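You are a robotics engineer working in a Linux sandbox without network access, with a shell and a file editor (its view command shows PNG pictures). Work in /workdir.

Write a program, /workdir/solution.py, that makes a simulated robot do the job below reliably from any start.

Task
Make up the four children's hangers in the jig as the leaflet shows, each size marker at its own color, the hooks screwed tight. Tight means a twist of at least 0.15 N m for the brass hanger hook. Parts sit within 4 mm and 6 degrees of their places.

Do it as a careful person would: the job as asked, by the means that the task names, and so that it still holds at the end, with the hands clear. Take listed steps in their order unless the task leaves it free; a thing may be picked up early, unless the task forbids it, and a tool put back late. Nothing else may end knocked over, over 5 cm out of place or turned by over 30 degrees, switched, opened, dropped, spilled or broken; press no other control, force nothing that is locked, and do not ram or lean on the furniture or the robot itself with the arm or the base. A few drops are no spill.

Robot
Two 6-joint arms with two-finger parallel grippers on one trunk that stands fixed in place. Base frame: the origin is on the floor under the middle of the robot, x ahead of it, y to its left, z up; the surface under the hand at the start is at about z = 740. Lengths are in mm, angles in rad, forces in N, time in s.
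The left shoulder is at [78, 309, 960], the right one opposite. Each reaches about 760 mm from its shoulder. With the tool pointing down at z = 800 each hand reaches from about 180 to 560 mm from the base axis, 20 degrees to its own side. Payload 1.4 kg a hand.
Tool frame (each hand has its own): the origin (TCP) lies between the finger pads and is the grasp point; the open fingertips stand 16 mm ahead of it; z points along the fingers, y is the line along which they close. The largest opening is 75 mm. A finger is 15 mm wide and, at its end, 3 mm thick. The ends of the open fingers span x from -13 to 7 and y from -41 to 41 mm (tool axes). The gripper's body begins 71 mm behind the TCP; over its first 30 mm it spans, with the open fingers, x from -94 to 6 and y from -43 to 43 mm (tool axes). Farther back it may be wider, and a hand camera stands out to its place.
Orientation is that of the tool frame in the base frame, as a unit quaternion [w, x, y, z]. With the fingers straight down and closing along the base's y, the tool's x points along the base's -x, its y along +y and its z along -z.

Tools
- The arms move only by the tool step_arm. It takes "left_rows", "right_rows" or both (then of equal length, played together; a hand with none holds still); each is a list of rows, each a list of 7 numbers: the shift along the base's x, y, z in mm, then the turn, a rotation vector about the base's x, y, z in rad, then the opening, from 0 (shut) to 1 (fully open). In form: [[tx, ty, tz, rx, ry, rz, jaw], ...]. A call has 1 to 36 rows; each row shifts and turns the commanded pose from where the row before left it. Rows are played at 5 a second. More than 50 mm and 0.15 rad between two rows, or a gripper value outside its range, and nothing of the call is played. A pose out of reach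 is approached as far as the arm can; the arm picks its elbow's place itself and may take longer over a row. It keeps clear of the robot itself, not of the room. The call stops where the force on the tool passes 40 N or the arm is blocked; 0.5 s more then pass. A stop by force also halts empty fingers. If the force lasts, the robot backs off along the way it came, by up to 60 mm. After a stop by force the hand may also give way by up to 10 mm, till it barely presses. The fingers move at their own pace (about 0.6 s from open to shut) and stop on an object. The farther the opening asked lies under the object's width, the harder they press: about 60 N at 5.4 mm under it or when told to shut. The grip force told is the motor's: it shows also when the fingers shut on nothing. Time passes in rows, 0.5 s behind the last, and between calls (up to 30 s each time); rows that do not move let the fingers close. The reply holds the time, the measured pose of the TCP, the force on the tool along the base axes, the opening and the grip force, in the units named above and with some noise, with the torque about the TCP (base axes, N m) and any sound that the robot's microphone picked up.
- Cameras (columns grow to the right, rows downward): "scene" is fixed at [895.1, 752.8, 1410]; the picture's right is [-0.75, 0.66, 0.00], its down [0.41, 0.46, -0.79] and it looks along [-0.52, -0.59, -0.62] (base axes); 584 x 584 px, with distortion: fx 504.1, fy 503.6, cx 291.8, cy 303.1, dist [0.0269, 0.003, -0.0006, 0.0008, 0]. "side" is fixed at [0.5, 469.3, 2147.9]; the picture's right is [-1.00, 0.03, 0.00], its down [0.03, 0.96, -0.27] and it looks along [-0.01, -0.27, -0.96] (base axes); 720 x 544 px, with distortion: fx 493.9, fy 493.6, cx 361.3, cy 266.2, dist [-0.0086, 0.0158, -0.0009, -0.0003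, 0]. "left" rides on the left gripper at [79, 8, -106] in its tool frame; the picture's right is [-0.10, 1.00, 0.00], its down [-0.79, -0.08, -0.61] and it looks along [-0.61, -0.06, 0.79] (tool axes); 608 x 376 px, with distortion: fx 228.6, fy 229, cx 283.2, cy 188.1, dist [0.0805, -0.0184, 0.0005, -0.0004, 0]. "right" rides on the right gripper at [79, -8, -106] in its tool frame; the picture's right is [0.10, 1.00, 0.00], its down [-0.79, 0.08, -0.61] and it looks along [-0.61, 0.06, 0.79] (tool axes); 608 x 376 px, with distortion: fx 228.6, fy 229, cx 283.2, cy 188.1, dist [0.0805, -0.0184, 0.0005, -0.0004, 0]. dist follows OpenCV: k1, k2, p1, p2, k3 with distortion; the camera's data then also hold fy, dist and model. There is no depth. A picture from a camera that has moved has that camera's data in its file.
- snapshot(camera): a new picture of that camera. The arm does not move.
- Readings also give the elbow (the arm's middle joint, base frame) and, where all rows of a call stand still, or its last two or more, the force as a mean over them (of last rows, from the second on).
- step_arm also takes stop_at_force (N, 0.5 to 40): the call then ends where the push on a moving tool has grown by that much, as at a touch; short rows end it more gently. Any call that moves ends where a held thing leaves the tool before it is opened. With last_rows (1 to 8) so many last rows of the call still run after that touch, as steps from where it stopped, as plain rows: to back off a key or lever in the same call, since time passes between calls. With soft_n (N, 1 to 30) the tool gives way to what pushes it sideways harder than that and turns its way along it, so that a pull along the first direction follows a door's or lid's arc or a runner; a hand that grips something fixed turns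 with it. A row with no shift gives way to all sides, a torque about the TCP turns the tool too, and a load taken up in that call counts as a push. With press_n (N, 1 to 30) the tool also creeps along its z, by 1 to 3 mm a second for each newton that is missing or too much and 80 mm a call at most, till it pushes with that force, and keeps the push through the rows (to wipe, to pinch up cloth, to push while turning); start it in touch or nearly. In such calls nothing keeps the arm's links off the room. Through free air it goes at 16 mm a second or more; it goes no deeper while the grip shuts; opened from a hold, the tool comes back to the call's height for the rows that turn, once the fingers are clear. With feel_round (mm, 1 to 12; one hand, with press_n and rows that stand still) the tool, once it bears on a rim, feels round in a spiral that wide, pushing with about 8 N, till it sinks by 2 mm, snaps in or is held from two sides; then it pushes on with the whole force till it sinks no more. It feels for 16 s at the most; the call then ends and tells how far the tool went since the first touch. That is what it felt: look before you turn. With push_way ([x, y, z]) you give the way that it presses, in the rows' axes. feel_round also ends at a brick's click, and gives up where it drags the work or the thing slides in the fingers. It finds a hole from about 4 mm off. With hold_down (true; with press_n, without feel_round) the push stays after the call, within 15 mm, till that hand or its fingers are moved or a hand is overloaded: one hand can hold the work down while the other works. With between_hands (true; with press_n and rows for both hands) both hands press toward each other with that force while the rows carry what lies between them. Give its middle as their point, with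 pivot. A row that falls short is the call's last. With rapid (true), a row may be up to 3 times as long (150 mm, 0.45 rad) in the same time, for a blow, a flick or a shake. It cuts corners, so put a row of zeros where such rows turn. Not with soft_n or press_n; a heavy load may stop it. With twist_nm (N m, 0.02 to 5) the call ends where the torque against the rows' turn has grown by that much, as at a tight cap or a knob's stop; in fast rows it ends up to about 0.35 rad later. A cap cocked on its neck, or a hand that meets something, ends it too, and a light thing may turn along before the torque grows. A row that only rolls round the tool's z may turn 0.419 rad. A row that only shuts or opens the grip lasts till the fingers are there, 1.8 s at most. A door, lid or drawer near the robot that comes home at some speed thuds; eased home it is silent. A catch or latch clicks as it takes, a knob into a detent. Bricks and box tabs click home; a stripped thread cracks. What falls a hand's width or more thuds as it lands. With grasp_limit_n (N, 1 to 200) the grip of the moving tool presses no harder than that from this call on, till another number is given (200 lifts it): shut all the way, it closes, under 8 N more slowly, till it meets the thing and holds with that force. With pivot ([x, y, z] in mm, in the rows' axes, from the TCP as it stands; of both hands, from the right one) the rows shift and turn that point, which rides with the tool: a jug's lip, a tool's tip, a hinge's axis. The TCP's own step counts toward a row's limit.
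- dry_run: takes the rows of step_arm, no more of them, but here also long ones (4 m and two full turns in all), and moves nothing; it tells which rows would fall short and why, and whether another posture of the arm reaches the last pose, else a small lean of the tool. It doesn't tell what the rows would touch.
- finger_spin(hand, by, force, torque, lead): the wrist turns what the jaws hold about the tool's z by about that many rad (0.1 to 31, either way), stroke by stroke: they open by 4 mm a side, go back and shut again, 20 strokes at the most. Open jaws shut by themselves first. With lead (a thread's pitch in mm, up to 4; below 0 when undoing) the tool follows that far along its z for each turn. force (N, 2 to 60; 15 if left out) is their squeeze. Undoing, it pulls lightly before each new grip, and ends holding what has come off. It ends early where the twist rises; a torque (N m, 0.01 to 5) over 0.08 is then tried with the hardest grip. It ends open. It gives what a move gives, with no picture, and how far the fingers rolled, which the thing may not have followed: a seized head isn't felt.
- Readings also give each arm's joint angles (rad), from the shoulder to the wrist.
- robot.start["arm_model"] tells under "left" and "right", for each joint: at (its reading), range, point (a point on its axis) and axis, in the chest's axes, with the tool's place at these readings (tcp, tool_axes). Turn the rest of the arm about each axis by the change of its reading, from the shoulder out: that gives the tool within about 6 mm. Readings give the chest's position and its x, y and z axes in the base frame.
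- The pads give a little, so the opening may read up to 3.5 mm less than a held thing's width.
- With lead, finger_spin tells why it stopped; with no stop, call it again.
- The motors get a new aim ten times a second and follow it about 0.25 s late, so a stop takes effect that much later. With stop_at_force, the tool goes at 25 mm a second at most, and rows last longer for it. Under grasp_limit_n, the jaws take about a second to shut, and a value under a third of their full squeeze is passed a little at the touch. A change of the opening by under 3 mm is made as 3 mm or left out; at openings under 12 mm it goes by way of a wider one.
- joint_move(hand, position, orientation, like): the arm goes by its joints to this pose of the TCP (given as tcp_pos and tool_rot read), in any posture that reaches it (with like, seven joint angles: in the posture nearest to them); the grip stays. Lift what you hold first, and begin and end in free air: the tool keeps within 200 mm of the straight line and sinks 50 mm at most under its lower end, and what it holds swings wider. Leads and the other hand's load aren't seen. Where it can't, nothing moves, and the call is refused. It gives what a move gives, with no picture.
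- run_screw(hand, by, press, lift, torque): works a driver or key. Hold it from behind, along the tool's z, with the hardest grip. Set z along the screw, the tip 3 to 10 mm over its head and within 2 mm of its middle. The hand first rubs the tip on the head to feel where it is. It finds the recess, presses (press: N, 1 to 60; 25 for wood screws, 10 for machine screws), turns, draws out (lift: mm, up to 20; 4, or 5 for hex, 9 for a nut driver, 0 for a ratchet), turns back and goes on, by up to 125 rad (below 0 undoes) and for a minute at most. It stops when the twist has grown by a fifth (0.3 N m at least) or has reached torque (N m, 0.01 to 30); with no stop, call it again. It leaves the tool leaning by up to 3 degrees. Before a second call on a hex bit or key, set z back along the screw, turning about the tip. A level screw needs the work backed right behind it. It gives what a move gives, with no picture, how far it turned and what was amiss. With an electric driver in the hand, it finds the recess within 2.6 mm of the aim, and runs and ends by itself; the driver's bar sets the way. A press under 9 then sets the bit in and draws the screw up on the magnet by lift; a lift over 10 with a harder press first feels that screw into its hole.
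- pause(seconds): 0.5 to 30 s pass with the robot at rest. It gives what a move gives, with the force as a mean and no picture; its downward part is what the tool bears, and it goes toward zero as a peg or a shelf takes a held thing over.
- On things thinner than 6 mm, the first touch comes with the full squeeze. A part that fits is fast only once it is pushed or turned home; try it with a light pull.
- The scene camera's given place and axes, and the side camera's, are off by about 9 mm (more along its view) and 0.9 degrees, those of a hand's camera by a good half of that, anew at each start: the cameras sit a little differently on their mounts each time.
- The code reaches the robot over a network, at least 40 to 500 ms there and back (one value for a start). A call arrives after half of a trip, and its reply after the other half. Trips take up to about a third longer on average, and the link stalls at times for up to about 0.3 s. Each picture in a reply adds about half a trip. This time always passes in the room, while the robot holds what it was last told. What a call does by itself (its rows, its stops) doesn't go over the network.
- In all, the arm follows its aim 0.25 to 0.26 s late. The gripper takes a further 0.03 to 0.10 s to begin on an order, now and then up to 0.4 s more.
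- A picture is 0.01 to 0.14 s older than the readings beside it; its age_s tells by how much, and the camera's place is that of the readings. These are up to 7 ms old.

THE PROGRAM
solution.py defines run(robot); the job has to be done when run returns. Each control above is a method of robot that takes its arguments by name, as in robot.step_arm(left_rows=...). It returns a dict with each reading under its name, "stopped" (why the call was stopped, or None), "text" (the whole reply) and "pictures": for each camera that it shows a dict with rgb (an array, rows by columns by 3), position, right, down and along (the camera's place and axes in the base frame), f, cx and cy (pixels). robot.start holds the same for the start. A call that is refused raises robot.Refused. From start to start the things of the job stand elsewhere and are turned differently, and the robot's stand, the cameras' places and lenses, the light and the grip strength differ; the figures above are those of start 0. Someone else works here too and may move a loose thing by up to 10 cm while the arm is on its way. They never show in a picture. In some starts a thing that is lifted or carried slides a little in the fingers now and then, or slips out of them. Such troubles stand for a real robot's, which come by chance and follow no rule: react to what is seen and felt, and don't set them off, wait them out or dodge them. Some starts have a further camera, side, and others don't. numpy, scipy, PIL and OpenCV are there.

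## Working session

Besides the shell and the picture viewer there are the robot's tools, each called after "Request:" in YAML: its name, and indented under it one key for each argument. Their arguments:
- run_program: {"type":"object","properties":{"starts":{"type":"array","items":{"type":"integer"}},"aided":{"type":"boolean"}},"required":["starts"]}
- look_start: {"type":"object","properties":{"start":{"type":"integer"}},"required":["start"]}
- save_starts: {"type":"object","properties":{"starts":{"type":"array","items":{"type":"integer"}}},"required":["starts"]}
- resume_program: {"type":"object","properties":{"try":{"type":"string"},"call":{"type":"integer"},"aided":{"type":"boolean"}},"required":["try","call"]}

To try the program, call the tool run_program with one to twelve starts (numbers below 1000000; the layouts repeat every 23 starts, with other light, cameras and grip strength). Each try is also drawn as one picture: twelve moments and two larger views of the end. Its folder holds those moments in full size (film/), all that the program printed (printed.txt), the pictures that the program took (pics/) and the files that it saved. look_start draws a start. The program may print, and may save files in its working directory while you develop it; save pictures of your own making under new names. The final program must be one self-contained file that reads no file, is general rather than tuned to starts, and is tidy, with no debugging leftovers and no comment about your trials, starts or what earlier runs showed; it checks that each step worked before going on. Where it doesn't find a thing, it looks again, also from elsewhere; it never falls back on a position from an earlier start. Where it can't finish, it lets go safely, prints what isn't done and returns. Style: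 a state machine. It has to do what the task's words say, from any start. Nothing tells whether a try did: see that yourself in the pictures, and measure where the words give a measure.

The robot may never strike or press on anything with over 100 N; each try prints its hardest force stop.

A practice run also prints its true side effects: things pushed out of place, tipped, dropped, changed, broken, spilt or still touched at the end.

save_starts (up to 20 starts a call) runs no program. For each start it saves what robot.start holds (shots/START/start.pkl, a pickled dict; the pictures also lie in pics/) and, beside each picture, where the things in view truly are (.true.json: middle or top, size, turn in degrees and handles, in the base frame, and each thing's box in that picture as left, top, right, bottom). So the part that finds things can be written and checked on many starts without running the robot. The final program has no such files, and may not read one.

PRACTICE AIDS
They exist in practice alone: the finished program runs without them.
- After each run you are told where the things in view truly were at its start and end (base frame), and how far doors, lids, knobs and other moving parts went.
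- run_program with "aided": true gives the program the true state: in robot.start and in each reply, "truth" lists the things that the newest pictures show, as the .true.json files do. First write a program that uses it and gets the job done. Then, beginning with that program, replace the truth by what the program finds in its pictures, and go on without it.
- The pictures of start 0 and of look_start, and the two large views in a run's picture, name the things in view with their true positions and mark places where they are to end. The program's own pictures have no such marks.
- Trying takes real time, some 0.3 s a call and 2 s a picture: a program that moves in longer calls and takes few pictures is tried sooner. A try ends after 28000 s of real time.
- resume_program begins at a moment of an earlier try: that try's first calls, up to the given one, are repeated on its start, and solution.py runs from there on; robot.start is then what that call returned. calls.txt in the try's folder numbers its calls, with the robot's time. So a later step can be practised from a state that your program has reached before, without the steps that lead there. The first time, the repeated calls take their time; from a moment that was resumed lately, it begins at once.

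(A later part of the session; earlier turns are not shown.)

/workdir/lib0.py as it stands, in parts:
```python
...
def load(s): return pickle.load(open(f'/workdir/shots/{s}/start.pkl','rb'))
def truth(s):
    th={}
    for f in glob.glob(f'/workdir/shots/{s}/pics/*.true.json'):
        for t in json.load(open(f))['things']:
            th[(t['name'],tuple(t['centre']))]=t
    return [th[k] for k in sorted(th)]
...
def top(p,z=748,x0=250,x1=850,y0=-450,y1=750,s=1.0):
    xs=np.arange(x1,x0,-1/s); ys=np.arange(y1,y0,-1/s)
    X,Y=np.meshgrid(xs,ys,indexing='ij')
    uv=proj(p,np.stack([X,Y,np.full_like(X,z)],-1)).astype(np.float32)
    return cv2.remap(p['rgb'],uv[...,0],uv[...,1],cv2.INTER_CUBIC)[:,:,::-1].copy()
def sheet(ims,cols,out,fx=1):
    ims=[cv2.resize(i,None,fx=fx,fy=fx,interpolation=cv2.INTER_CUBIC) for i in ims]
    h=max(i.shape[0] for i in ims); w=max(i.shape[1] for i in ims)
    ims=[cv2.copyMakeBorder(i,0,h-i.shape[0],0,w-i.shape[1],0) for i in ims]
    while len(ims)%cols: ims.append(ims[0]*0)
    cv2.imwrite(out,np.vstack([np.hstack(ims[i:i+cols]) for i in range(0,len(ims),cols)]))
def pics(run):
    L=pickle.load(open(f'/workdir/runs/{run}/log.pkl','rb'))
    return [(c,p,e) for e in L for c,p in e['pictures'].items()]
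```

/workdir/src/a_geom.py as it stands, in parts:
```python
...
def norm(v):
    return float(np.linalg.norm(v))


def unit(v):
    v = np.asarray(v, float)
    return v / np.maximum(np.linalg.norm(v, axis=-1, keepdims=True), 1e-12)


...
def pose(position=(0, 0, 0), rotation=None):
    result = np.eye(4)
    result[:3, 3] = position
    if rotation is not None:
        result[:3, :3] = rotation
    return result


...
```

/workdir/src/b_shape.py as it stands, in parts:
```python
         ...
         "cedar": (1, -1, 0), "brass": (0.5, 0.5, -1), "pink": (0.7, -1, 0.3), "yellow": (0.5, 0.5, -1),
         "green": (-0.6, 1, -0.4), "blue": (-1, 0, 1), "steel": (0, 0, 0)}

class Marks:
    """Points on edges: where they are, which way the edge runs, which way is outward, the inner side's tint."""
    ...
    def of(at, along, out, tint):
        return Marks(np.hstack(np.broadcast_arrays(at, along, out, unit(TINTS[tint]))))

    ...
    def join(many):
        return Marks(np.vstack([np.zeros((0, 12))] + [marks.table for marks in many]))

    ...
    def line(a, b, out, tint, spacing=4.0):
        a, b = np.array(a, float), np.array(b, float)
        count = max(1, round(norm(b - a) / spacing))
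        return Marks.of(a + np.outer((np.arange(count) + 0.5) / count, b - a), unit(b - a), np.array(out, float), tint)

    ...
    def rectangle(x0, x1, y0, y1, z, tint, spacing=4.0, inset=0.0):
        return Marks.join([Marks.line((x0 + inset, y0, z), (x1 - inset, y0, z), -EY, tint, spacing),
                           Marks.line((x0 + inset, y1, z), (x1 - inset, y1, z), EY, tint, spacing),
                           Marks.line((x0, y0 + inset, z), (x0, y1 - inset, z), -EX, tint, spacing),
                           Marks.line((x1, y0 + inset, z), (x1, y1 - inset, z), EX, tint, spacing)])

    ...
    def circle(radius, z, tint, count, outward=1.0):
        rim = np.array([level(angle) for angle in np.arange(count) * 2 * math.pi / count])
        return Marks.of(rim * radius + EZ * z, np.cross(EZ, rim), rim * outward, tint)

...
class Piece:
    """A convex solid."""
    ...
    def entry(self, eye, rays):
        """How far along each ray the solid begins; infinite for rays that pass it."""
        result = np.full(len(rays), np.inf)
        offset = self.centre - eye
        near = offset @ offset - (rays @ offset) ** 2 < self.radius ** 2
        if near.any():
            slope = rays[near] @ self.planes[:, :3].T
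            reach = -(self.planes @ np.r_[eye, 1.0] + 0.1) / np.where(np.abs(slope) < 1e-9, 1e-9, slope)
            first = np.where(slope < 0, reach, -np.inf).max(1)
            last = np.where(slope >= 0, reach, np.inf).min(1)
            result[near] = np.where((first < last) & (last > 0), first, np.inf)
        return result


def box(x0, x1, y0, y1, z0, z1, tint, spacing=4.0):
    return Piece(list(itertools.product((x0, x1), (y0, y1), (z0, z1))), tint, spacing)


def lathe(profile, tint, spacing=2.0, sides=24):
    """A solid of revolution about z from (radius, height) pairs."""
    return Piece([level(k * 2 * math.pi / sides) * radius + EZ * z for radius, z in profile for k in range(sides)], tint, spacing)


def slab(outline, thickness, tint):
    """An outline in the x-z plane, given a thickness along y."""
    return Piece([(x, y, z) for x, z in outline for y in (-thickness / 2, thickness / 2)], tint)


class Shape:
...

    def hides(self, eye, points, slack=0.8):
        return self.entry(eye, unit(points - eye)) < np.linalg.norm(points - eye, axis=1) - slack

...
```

Request:
run_program:
  starts: [18,2]
  aided: true

```text
start 18: the program ran to its end; ended at 34 s after 23 calls; force stops 0; side effects: none; picture: runs/007_start18/film.png
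truly, at the start (base frame, mm): hanger jig middle [453.0, 272.0, 771.0], turned 95.0 degrees; hanger body middle [447.0, 604.0, 795.0], turned -9.0 degrees; cedar ring middle [400.0, -159.0, 752.0], turned -177.0 degrees; pink size marker middle [410.0, -59.0, 756.0], turned 74.0 degrees; hanger body middle [441.0, 565.0, 795.0], turned -9.0 degrees; cedar ring middle [339.0, -20.0, 752.0], turned 94.0 degrees; yellow size marker middle [285.0, 68.0, 752.0], turned 11.0 degrees; hanger body middle [434.0, 525.0, 795.0], turned -9.0 degrees; cedar ring middle [344.0, -86.0, 752.0], turned 94.0 degrees; green size marker middle [469.0, -197.0, 750.0], turned -175.0 degrees; hanger body middle [428.0, 486.0, 795.0], turned -9.0 degrees; cedar ring middle [337.0, -149.0, 752.0], turned 161.0 degrees; blue size marker middle [407.0, -15.0, 756.0], turned -86.0 degrees; brass hanger hook middle [472.0, 56.0, 788.0], turned 4.0 degrees; brass hanger hook middle [477.0, -9.0, 788.0], turned 4.0 degrees; brass hanger hook middle [482.0, -75.0, 788.0], turned 4.0 degrees
truly, at the end (base frame, mm): hanger jig middle [427.0, 273.0, 771.0], turned 97.0 degrees; hanger body middle [447.0, 604.0, 795.0], turned -9.0 degrees; cedar ring middle [400.0, -159.0, 752.0], turned -177.0 degrees; pink size marker middle [410.0, -59.0, 756.0], turned 74.0 degrees; hanger body middle [441.0, 565.0, 795.0], turned -9.0 degrees; cedar ring middle [339.0, -20.0, 752.0], turned 94.0 degrees; yellow size marker middle [285.0, 68.0, 752.0], turned 11.0 degrees; hanger body middle [434.0, 525.0, 795.0], turned -9.0 degrees; cedar ring middle [344.0, -86.0, 752.0], turned 94.0 degrees; green size marker middle [469.0, -197.0, 750.0], turned -175.0 degrees; hanger body middle [428.0, 486.0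, 795.0], turned -9.0 degrees; cedar ring middle [337.0, -149.0, 752.0], turned 161.0 degrees; blue size marker middle [407.0, -15.0, 756.0], turned -86.0 degrees; brass hanger hook middle [472.0, 56.0, 788.0], turned 4.0 degrees; brass hanger hook middle [477.0, -9.0, 788.0], turned 4.0 degrees; brass hanger hook middle [482.0, -75.0, 788.0], turned 4.0 degrees
{'name': 'hanger jig', 'centre': [453.0, 272.0, 771.0], 'size': [280.0, 140.0, 62.0], 'yaw': 95.0, 'tilt': 0, 'foot_top_z': [740.0, 802.0]}
above [450.1 305.  859.6] F [-1.9, 0.5, 0.3] M [-0.01, 0.01, 0.0] op 49.0 None [([453.0, 272.0, 771.0], None)]
down [450.6 304.8 796.8] F [0.3, -0.8, 0.1] M [0.03, 0.02, -0.01] op 49.0 None [([453.0, 272.0, 771.0], None)]
shut [450.8 303.9 797.1] F [0.5, 2.7, 4.0] M [-0.63, 0.15, 0.38] op 24.1 None [([453.0, 272.0, 771.0], None)]
lift [451.8 303.6 798. ] F [0.7, 1.3, -5.7] M [-0.63, 0.45, 0.24] op 23.9 None [([454.0, 272.0, 771.0], None)]
lift [453.4 302.9 800.5] F [1.0, 0.7, -10.5] M [-0.44, 0.24, 0.18] op 23.9 None [([455.0, 271.0, 772.0], None)]
lift [454.4 305.  804.2] F [1.2, -0.6, -13.7] M [-0.04, 0.11, 0.07] op 23.9 None [([456.0, 273.0, 775.0], None)]
lower [453.7 304.8 802.4] F [3.1, 1.0, -10.5] M [-0.3, 0.24, 0.09] op 23.9 None [([456.0, 273.0, 774.0], None)]
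lower [453.8 305.2 799.6] F [2.7, 2.3, -5.5] M [-0.67, 0.35, 0.17] op 23.9 None [([456.0, 274.0, 772.0], None)]
lower [454.  305.4 796.7] F [3.8, 5.4, 5.0] M [-1.01, 0.11, 0.25] op 23.9 None [([456.0, 274.0, 771.0], None)]
pull [452.  305.8 796.3] F [8.0, 3.4, 3.4] M [-0.64, 0.48, 0.02] op 23.9 None [([456.0, 274.0, 771.0], None)]
pull [447.2 306.1 795.3] F [10.3, 4.3, 2.3] M [-0.73, 0.35, 0.12] op 23.9 None [([453.0, 275.0, 771.0], None)]
pull [434.9 305.1 794.2] F [11.6, 2.4, 0.9] M [-0.47, 0.2, 0.55] op 23.9 None [([443.0, 274.0, 771.0], None)]
pull [420.8 304.4 793.5] F [10.2, 1.7, 0.2] M [-0.35, -0.22, 0.59] op 23.9 None [([430.0, 273.0, 771.0], None)]
open [371.2 304.5 794.6] F [1.3, 0.7, -0.1] M [-0.04, -0.05, 0.02] op 44.8 None [([427.0, 273.0, 771.0], None)]
end [369.7 302.7 914.2] F [0.0, -0.2, -0.2] M [0.01, -0.02, -0.01] op 44.8 None [([427.0, 273.0, 771.0], None)]

start 2: the program ran to its end; ended at 34 s after 23 calls; force stops 0; side effects: none; picture: runs/007_start2/film.png
truly, at the start (base frame, mm): hanger jig middle [462.0, 193.0, 771.0], turned -9.0 degrees; hanger body middle [428.0, 462.0, 795.0], turned -3.0 degrees; cedar ring middle [344.0, -81.0, 752.0], turned 164.0 degrees; pink size marker middle [485.0, -191.0, 756.0], turned 101.0 degrees; hanger body middle [426.0, 422.0, 795.0], turned -3.0 degrees; cedar ring middle [499.0, -46.0, 749.0], turned 36.0 degrees; yellow size marker middle [475.0, -114.0, 756.0], turned 124.0 degrees; hanger body middle [423.0, 382.0, 795.0], turned -3.0 degrees; cedar ring middle [485.0, -270.0, 752.0], turned -78.0 degrees; green size marker middle [423.0, -267.0, 756.0], turned 64.0 degrees; hanger body middle [421.0, 342.0, 795.0], turned -3.0 degrees; cedar ring middle [329.0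, -194.0, 749.0], turned -99.0 degrees; blue size marker middle [395.0, -160.0, 756.0], turned 44.0 degrees; brass hanger hook middle [557.0, -55.0, 750.0], turned 152.0 degrees; brass hanger hook middle [572.0, -140.0, 745.0], turned 168.0 degrees; brass hanger hook middle [518.0, -228.0, 788.0], turned 0.0 degrees
truly, at the end (base frame, mm): hanger jig middle [399.0, 207.0, 771.0], turned -5.0 degrees; hanger body middle [428.0, 462.0, 795.0], turned -3.0 degrees; cedar ring middle [344.0, -81.0, 752.0], turned 164.0 degrees; pink size marker middle [485.0, -191.0, 756.0], turned 101.0 degrees; hanger body middle [426.0, 422.0, 795.0], turned -3.0 degrees; cedar ring middle [499.0, -46.0, 749.0], turned 36.0 degrees; yellow size marker middle [475.0, -114.0, 756.0], turned 124.0 degrees; hanger body middle [423.0, 382.0, 795.0], turned -3.0 degrees; cedar ring middle [485.0, -270.0, 752.0], turned -78.0 degrees; green size marker middle [423.0, -267.0, 756.0], turned 64.0 degrees; hanger body middle [421.0, 342.0, 795.0], turned -3.0 degrees; cedar ring middle [329.0, -194.0, 749.0], turned -99.0 degrees; blue size marker middle [395.0, -160.0, 756.0], turned 44.0 degrees; brass hanger hook middle [557.0, -55.0, 750.0], turned 152.0 degrees; brass hanger hook middle [572.0, -140.0, 745.0], turned 168.0 degrees; brass hanger hook middle [518.0, -228.0, 788.0], turned 0.0 degrees
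{'name': 'hanger jig', 'centre': [462.0, 193.0, 771.0], 'size': [280.0, 140.0, 62.0], 'yaw': -9.0, 'tilt': 0, 'foot_top_z': [740.0, 802.0]}
above [362.6 208.6 859.3] F [-0.2, -0.3, 0.4] M [-0.04, 0.0, 0.02] op 48.9 None [([462.0, 193.0, 771.0], None)]
down [363.4 208.8 795.9] F [-0.4, 1.0, 0.1] M [0.03, 0.03, -0.01] op 48.9 None [([462.0, 193.0, 771.0], None)]
shut [362.9 208.7 795.2] F [3.4, 0.5, 0.7] M [-0.21, 0.84, -0.38] op 24.0 None [([462.0, 193.0, 771.0], None)]
lift [360.2 209.2 796.9] F [1.6, -0.9, -11.4] M [-0.14, 0.31, -0.23] op 24.0 None [([459.0, 194.0, 771.0], None)]
lift [355.5 211.5 801.6] F [1.3, -1.3, -12.2] M [0.0, 0.42, -0.23] op 24.0 None [([453.0, 197.0, 774.0], None)]
lift [350.6 213.4 807.9] F [0.5, -0.1, -12.6] M [-0.11, 0.63, -0.09] op 24.0 None [([447.0, 200.0, 777.0], None)]
lower [350.1 213.4 805.5] F [-4.0, 1.5, -4.1] M [-0.08, -0.28, 0.05] op 24.0 None [([447.0, 200.0, 777.0], None)]
lower [348.8 213.9 800. ] F [-8.0, 2.2, 0.3] M [-0.26, -1.22, 0.23] op 24.0 None [([446.0, 200.0, 774.0], None)]
lower [347.8 214.  794.9] F [-8.4, 2.1, 0.2] M [-0.22, -1.21, 0.24] op 24.3 None [([446.0, 200.0, 771.0], None)]
pull [345.5 212.7 795.3] F [7.3, 1.9, 2.2] M [0.14, 1.28, -0.32] op 24.0 None [([446.0, 200.0, 771.0], None)]
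pull [336.3 213.  794.2] F [9.3, 1.1, -2.9] M [-0.04, 1.15, -0.08] op 24.9 None [([439.0, 205.0, 771.0], None)]
pull [317.7 211.8 794.1] F [8.4, -0.1, -2.8] M [0.26, 1.04, 0.04] op 25.2 None [([421.0, 206.0, 771.0], None)]
pull [296.4 212.  793.2] F [8.6, -0.4, -5.4] M [0.17, 1.04, 0.01] op 24.9 None [([399.0, 206.0, 771.0], None)]
open [287.2 210.6 794.5] F [2.4, -0.7, -1.2] M [0.07, 0.0, 0.08] op 45.0 None [([399.0, 206.0, 771.0], None)]
end [283.  210.7 912.7] F [0.5, -0.5, -0.5] M [0.01, -0.05, 0.02] op 44.7 None [([399.0, 207.0, 771.0], None)]
```

```bash
cd /workdir && python3 -c "
from lib0 import *
def g(p,k=.7): return (255*(p['rgb'][:,:,::-1]/255.)**k).astype(np.uint8)
ims=[]
for run in('007_start18','007_start2'):
    P=[p for c,p,e in pics(run) if c=='left']; ims+= [g(P[1],.6)[0:280,60:520]]
P=pics('006_start18'); ims+=[g(p)[0:280,60:520] for c,p,e in P if e.get('tag')=='hook'][2:8:3]
P=pics('006_start6'); ims+=[g(p)[0:280,60:520] for c,p,e in P if e.get('tag')=='hook'][2:8:3]
sheet(ims,2,'tmp/a.png',2)
"
```

```text
(no output)
```

View /workdir/tmp/a.png

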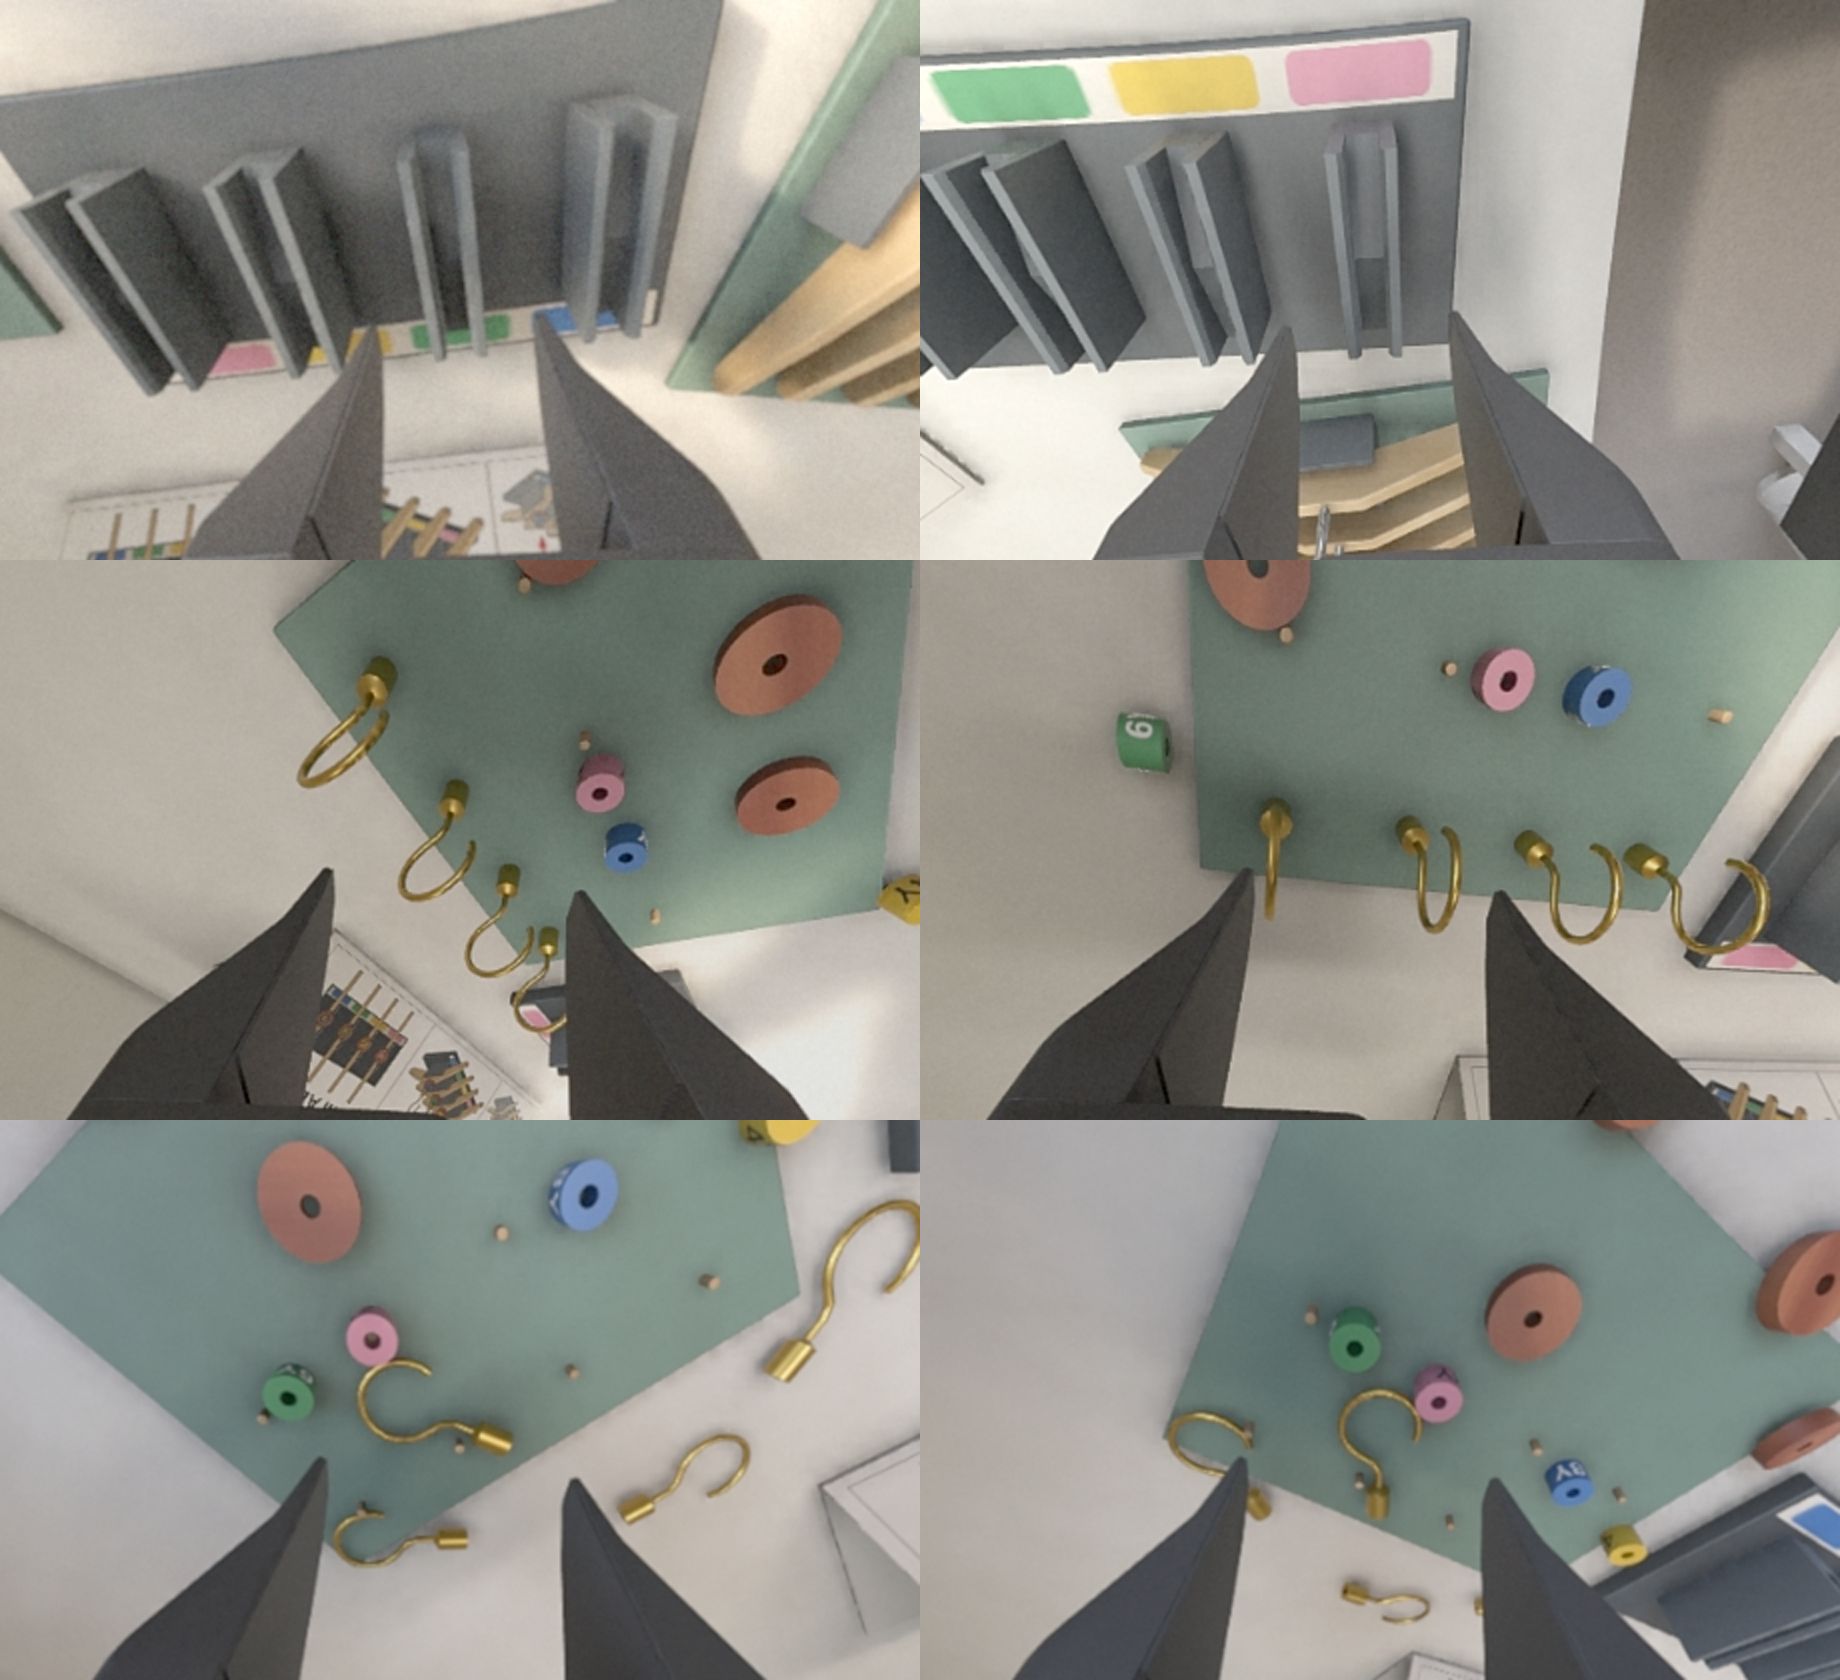

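```bash
cd /workdir && python3 - <<'EOF'
s=open('src/b_shape.py').read()
s=s.replace('''def box(x0,''','''class Wire:
    """A round wire along a path; it can stand in for a Piece."""

    def __init__(self, path, thickness, tint):
        self.corners, self.half, self.tint = np.asarray(path, float), thickness / 2, tint
        self.marks = Marks.of(self.corners, unit(np.gradient(self.corners, axis=0)), EY, tint)

    def outline(self, eye):
        marks = self.marks[1:-1]
        aside = unit(np.cross(marks.along, marks.at - eye))
        return Marks.join([Marks.of(marks.at + aside * self.half * k, marks.along, aside * k, self.tint) for k in (-1, 1)])

    def entry(self, eye, rays):
        offsets = self.corners - eye
        reach = rays @ offsets.T
        return np.where((offsets ** 2).sum(1) - reach ** 2 < (self.half - 0.1) ** 2, reach, np.inf).min(1)

    def distance(self, points):
        return np.linalg.norm(points[:, None] - self.corners[::2], axis=2).min(1) - self.half


def box(x0,''')
s=s.replace('''        return result


class Wire''','''        return result

    def distance(self, points):
        """At most the points' distance from the solid; below zero inside it."""
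        return (points @ self.planes[:, :3].T + self.planes[:, 3]).max(1)


class Wire''')
s=s.replace('''    def hides(self''','''    def distance(self, points):
        return np.min([piece.distance(points) for piece in self.pieces], 0)

    def hides(self''')
s=s.replace('"steel": (0, 0, 0)}','"steel": (0, 0, 0), "wall": (0, 0, 0)}')
open('src/b_shape.py','w').write(s)
EOF
cat > tmp/models.py <<'EOF'
from f0 import *
from scipy.interpolate import splprep, splev
MOUNT={'left':pose((79.54,8.17,-107.31),np.array([[-97.51,-786.98,-609.22],[995.23,-77.2,-59.57],[-0.15,-612.13,790.76]])/1000),'right':pose((80.28,-8.55,-107.18),np.array([[97.32,-787.11,-609.09],[995.25,77.08,59.41],[0.19,-611.98,790.87]])/1000)}
for h in MOUNT: u,_,vt=np.linalg.svd(MOUNT[h][:3,:3]); MOUNT[h][:3,:3]=u@vt
COL=('pink','yellow','green','blue')
P=dict(
 finger=dict(f0=3.3,b0=-4.5,o0=2.9,f1=7,b1=-9.1,o1=3,f2=7,b2=-18,o2=6,z2=-2,f3=7.6,b3=-41,o3=12,i3=1.6,f4=6.7,b4=-65.3,o4=23.7,z4=-53,i4=3.5,i0=0.3,i2=.1),
 jig=dict(L=140,W=70,H=12,pitch=66.7,wi=6,wo=12,wy=42,top=62,s0=-67.6,s1=-46.5,sx=135.5,p0=-65,p1=-49.2,px=26.6,pp=66.7),
 rack=dict(L=140,W=82,H=8,wx=30,wi=6,wo=11,top=45),
 body=dict(L=130,T=11,ht=64,a=18,t1=16,t0=3,c=6,hu=36,st=94,sr=3),
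 mat=dict(L=105,W=130,H=8,x1=20,x2=80,pitch=65,pr=2.2,ph=16),
 ring=dict(r=17.5,h=9,hole=3.8), marker=dict(r=10.5,h=16,hole=3.8),
 hook=dict(nr=6.5,nh=18,w=4,n1=27,R=19.5,cx=0,cz=58.5,kx=-5,kz=37,a1=-40))
def finger(F,sg):
    S=[(16,F['f0'],F['b0'],F['i0'],F['o0']),(12,F['f1'],F['b1'],F['i0'],F['o1']),(F['z2'],F['f2'],F['b2'],F['i2'],F['o2']),(-28,F['f3'],F['b3'],F['i3'],F['o3']),(F['z4'],F['f4'],F['b4'],F['i4'],F['o4'])]
    sec=[[(x,y*sg,z) for x in(f,b) for y in(i,o)] for z,f,b,i,o in S]
    return Shape([Piece(a+b,'dark',2.) for a,b in zip(sec,sec[1:])])
def jig(J):
    X=(np.arange(4)-1.5); pcs=[box(-J['L'],J['L'],-J['W'],J['W'],0,J['H'],'dark',5)]; dr=[Marks.rectangle(-J['sx'],J['sx'],J['s0'],J['s1'],J['H'],'light',5)]
    for x,c in zip(X,COL):
        dr.append(Marks.rectangle(x*J['pp']-J['px'],x*J['pp']+J['px'],J['p0'],J['p1'],J['H'],c,4,3))
        for k in(-1,1):
            a,b=sorted((x*J['pitch']+k*J['wi'],x*J['pitch']+k*J['wo']))
            pcs.append(box(a,b,-J['wy'],J['wy'],J['H'],J['top'],'wall',6)); dr.append(Marks.rectangle(a,b,-J['wy'],J['wy'],J['top'],'any',6))
    return Shape(pcs,dr)
def rack(J):
    pcs=[box(-J['L'],J['L'],-J['W'],J['W'],0,J['H'],'mat',5)]
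    for y in(-60,-20,20,60):
        for k in(-1,1): pcs.append(box(-J['wx'],J['wx'],*sorted((y+k*J['wi'],y+k*J['wo'])),J['H'],J['top'],'wall'))
    return Shape(pcs)
def body(B):
    half=[(0,B['hu']),(0,B['ht']),(B['a'],B['ht']),(B['L'],B['t1']),(B['L'],B['t0']),(B['L']-B['c'],0)]
    return Shape([slab([(k*x,z) for x,z in half],B['T'],'wood') for k in(-1,1)]+[lathe([(B['sr'],B['ht']),(B['sr'],B['st'])],'steel',2,12)])
def mat(M):
    return Shape([box(-M['L'],M['L'],-M['W'],M['W'],0,M['H'],'mat',5)]+[Piece(lathe([(M['pr'],M['H']),(M['pr'],M['ph'])],'wood',2,8).corners+[x,y*M['pitch'],0],'wood',2) for x in(M['x1'],M['x2']) for y in np.arange(4)-1.5])
def disc(D,t): return Shape([lathe([(D['r'],-D['h']/2),(D['r'],D['h']/2)],t,3,32)],[Marks.circle(D['hole'],k*D['h']/2,t,12,-1) for k in(-1,1)])
def hook(H):
    arc=[(H['cx']+H['R']*math.cos(a),0,H['cz']+H['R']*math.sin(a)) for a in np.radians(np.linspace(215,H['a1'],12))]
    pts=np.array([(0,0,H['nh']),(0,0,(H['nh']+H['n1'])/2),(0,0,H['n1']),(H['kx'],0,H['kz'])]+arc)
    tck,u=splprep(pts.T,s=0,k=3); path=np.array(splev(np.linspace(0,1,64),tck)).T
    return Shape([lathe([(H['nr'],0),(H['nr'],H['nh'])],'brass',2,16),Wire(path,H['w'],'brass')])
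def make(kind,p):
    if kind.startswith('finger'): return finger(p,1 if kind[-1]=='+' else -1)
    if kind in COL: return disc(p,kind)
    if kind=='ring': return disc(p,'cedar')
    return globals()[kind](p)
def group(kind): return 'finger' if kind.startswith('finger') else 'marker' if kind in COL else kind
EOF
cat > tmp/m0.py <<'EOF'
from models import *
ims=[]
for s in(18,6,8):
    d=load(s); im=top(d['pictures']['scene'],748,x0=230,x1=730,y0=-400,y1=750,s=.8)
    for x in range(300,730,100): cv2.line(im,(0,int((730-x)*.8)),(2000,int((730-x)*.8)),(0,0,255),1)
    for y in range(-300,750,100): cv2.line(im,(int((750-y)*.8),0),(int((750-y)*.8),999),(0,0,255) if y else (255,0,0),1)
    ims.append(im)
    print(s,[(t['name'][:6],t['centre'],t['yaw'],t['tilt']) for t in truth(s) if 'body' not in t['name']])
sheet(ims,1,'tmp/a.png')
print([t for t in truth(18) if 'hook' in t['name']][0],[t for t in truth(18) if 'body' in t['name']][0])
EOF
cd /workdir && PYTHONPATH=tmp python3 tmp/m0.py
```

```text
Traceback (most recent call last):
  File "/workdir/tmp/m0.py", line 1, in <module>
    from models import *
  File "/workdir/tmp/models.py", line 1, in <module>
    from f0 import *
  File "/workdir/tmp/f0.py", line 2, in <module>
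    from lib0 import *; from base import q2R
    ^^^^^^^^^^^^^^^^^^
  File "/workdir/lib0.py", line 1, in <module>
    import pickle, cv2, numpy as np, json, glob
ModuleNotFoundError: No module named 'cv2'
```

View /workdir/tmp/a.png

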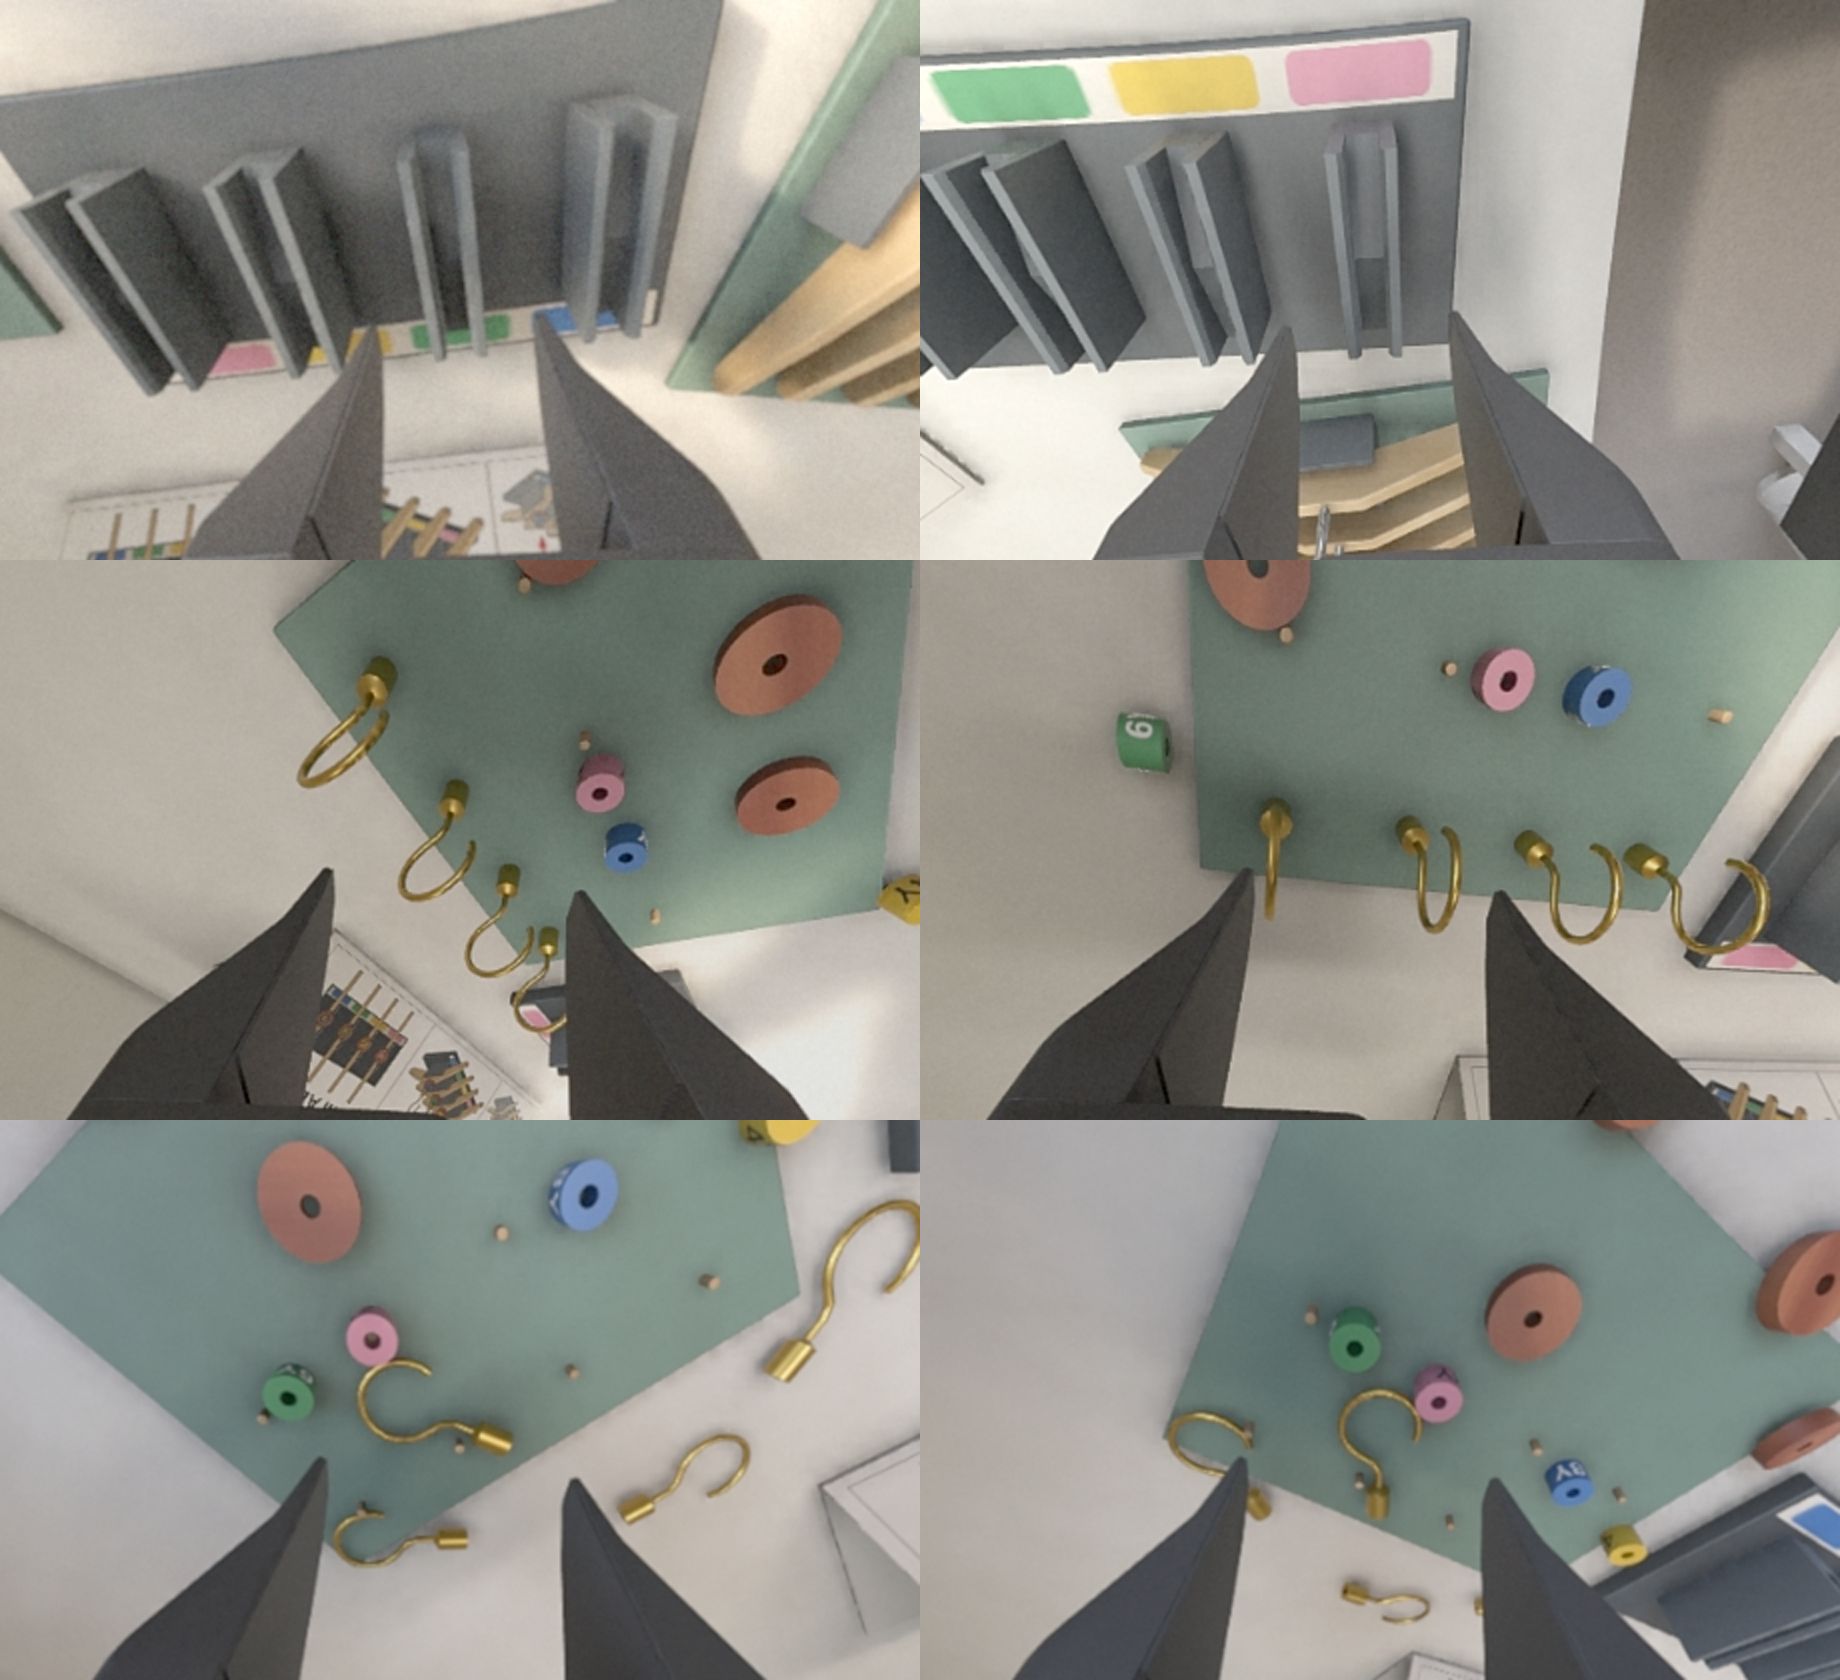

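```bash
cd /workdir && python3 tmp/m0.py
```

```text
18 [('blue s', [407.0, -15.0, 756.0], -86.0, 0), ('brass ', [472.0, 56.0, 788.0], 4.0, 0), ('brass ', [477.0, -9.0, 788.0], 4.0, 0), ('brass ', [482.0, -75.0, 788.0], 4.0, 0), ('cedar ', [337.0, -149.0, 752.0], 161.0, 0), ('cedar ', [339.0, -20.0, 752.0], 94.0, 0), ('cedar ', [344.0, -86.0, 752.0], 94.0, 0), ('cedar ', [400.0, -159.0, 752.0], -177.0, 0), ('green ', [469.0, -197.0, 750.0], -175.0, 90), ('hanger', [453.0, 272.0, 771.0], 95.0, 0), ('pink s', [410.0, -59.0, 756.0], 74.0, 0), ('yellow', [285.0, 68.0, 752.0], 11.0, 27)]
6 [('blue s', [505.0, -31.0, 756.0], 137.0, 0), ('brass ', [547.0, -128.0, 753.0], -58.0, 95), ('brass ', [617.0, 56.0, 745.0], -150.0, 95), ('brass ', [677.0, -36.0, 745.0], 176.0, 95), ('cedar ', [379.0, -145.0, 749.0], 100.0, 15), ('cedar ', [387.0, -33.0, 751.0], -155.0, 21), ('cedar ', [428.0, 44.0, 751.0], 30.0, 23), ('cedar ', [450.0, -117.0, 752.0], 57.0, 0), ('green ', [496.0, -174.0, 756.0], 32.0, 0), ('hanger', [508.0, 220.0, 771.0], -90.0, 0), ('pink s', [498.0, -128.0, 756.0], -90.0, 0), ('yellow', [524.0, 39.0, 756.0], 35.0, 0)]
8 [('blue s', [434.0, -64.0, 756.0], -81.0, 0), ('brass ', [481.0, -101.0, 753.0], 98.0, 95), ('brass ', [520.0, -33.0, 750.0], -63.0, 90), ('brass ', [627.0, 19.0, 745.0], 172.0, 95), ('cedar ', [336.0, -26.0, 752.0], 25.0, 0), ('cedar ', [358.0, -129.0, 752.0], -177.0, 0), ('cedar ', [366.0, -74.0, 752.0], 99.0, 0), ('cedar ', [395.0, -234.0, 752.0], 40.0, 0), ('green ', [479.0, -248.0, 750.0], 16.0, 90), ('hanger', [419.0, 209.0, 771.0], 10.0, 0), ('pink s', [430.0, -106.0, 756.0], 64.0, 0), ('yellow', [415.0, 55.0, 750.0], -176.0, 90)]
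{'name': 'brass hanger hook', 'centre': [472.0, 56.0, 788.0], 'size': [43.0, 14.0, 80.0], 'yaw': 4.0, 'tilt': 0, 'foot_top_z': [748.0, 828.0], 'box': [231, 175, 239, 206]} {'name': 'hanger body', 'centre': [428.0, 486.0, 795.0], 'size': [260.0, 11.0, 94.0], 'yaw': -9.0, 'tilt': 0, 'foot_top_z': [748.0, 842.0], 'box': [429, 40, 528, 190]}
```

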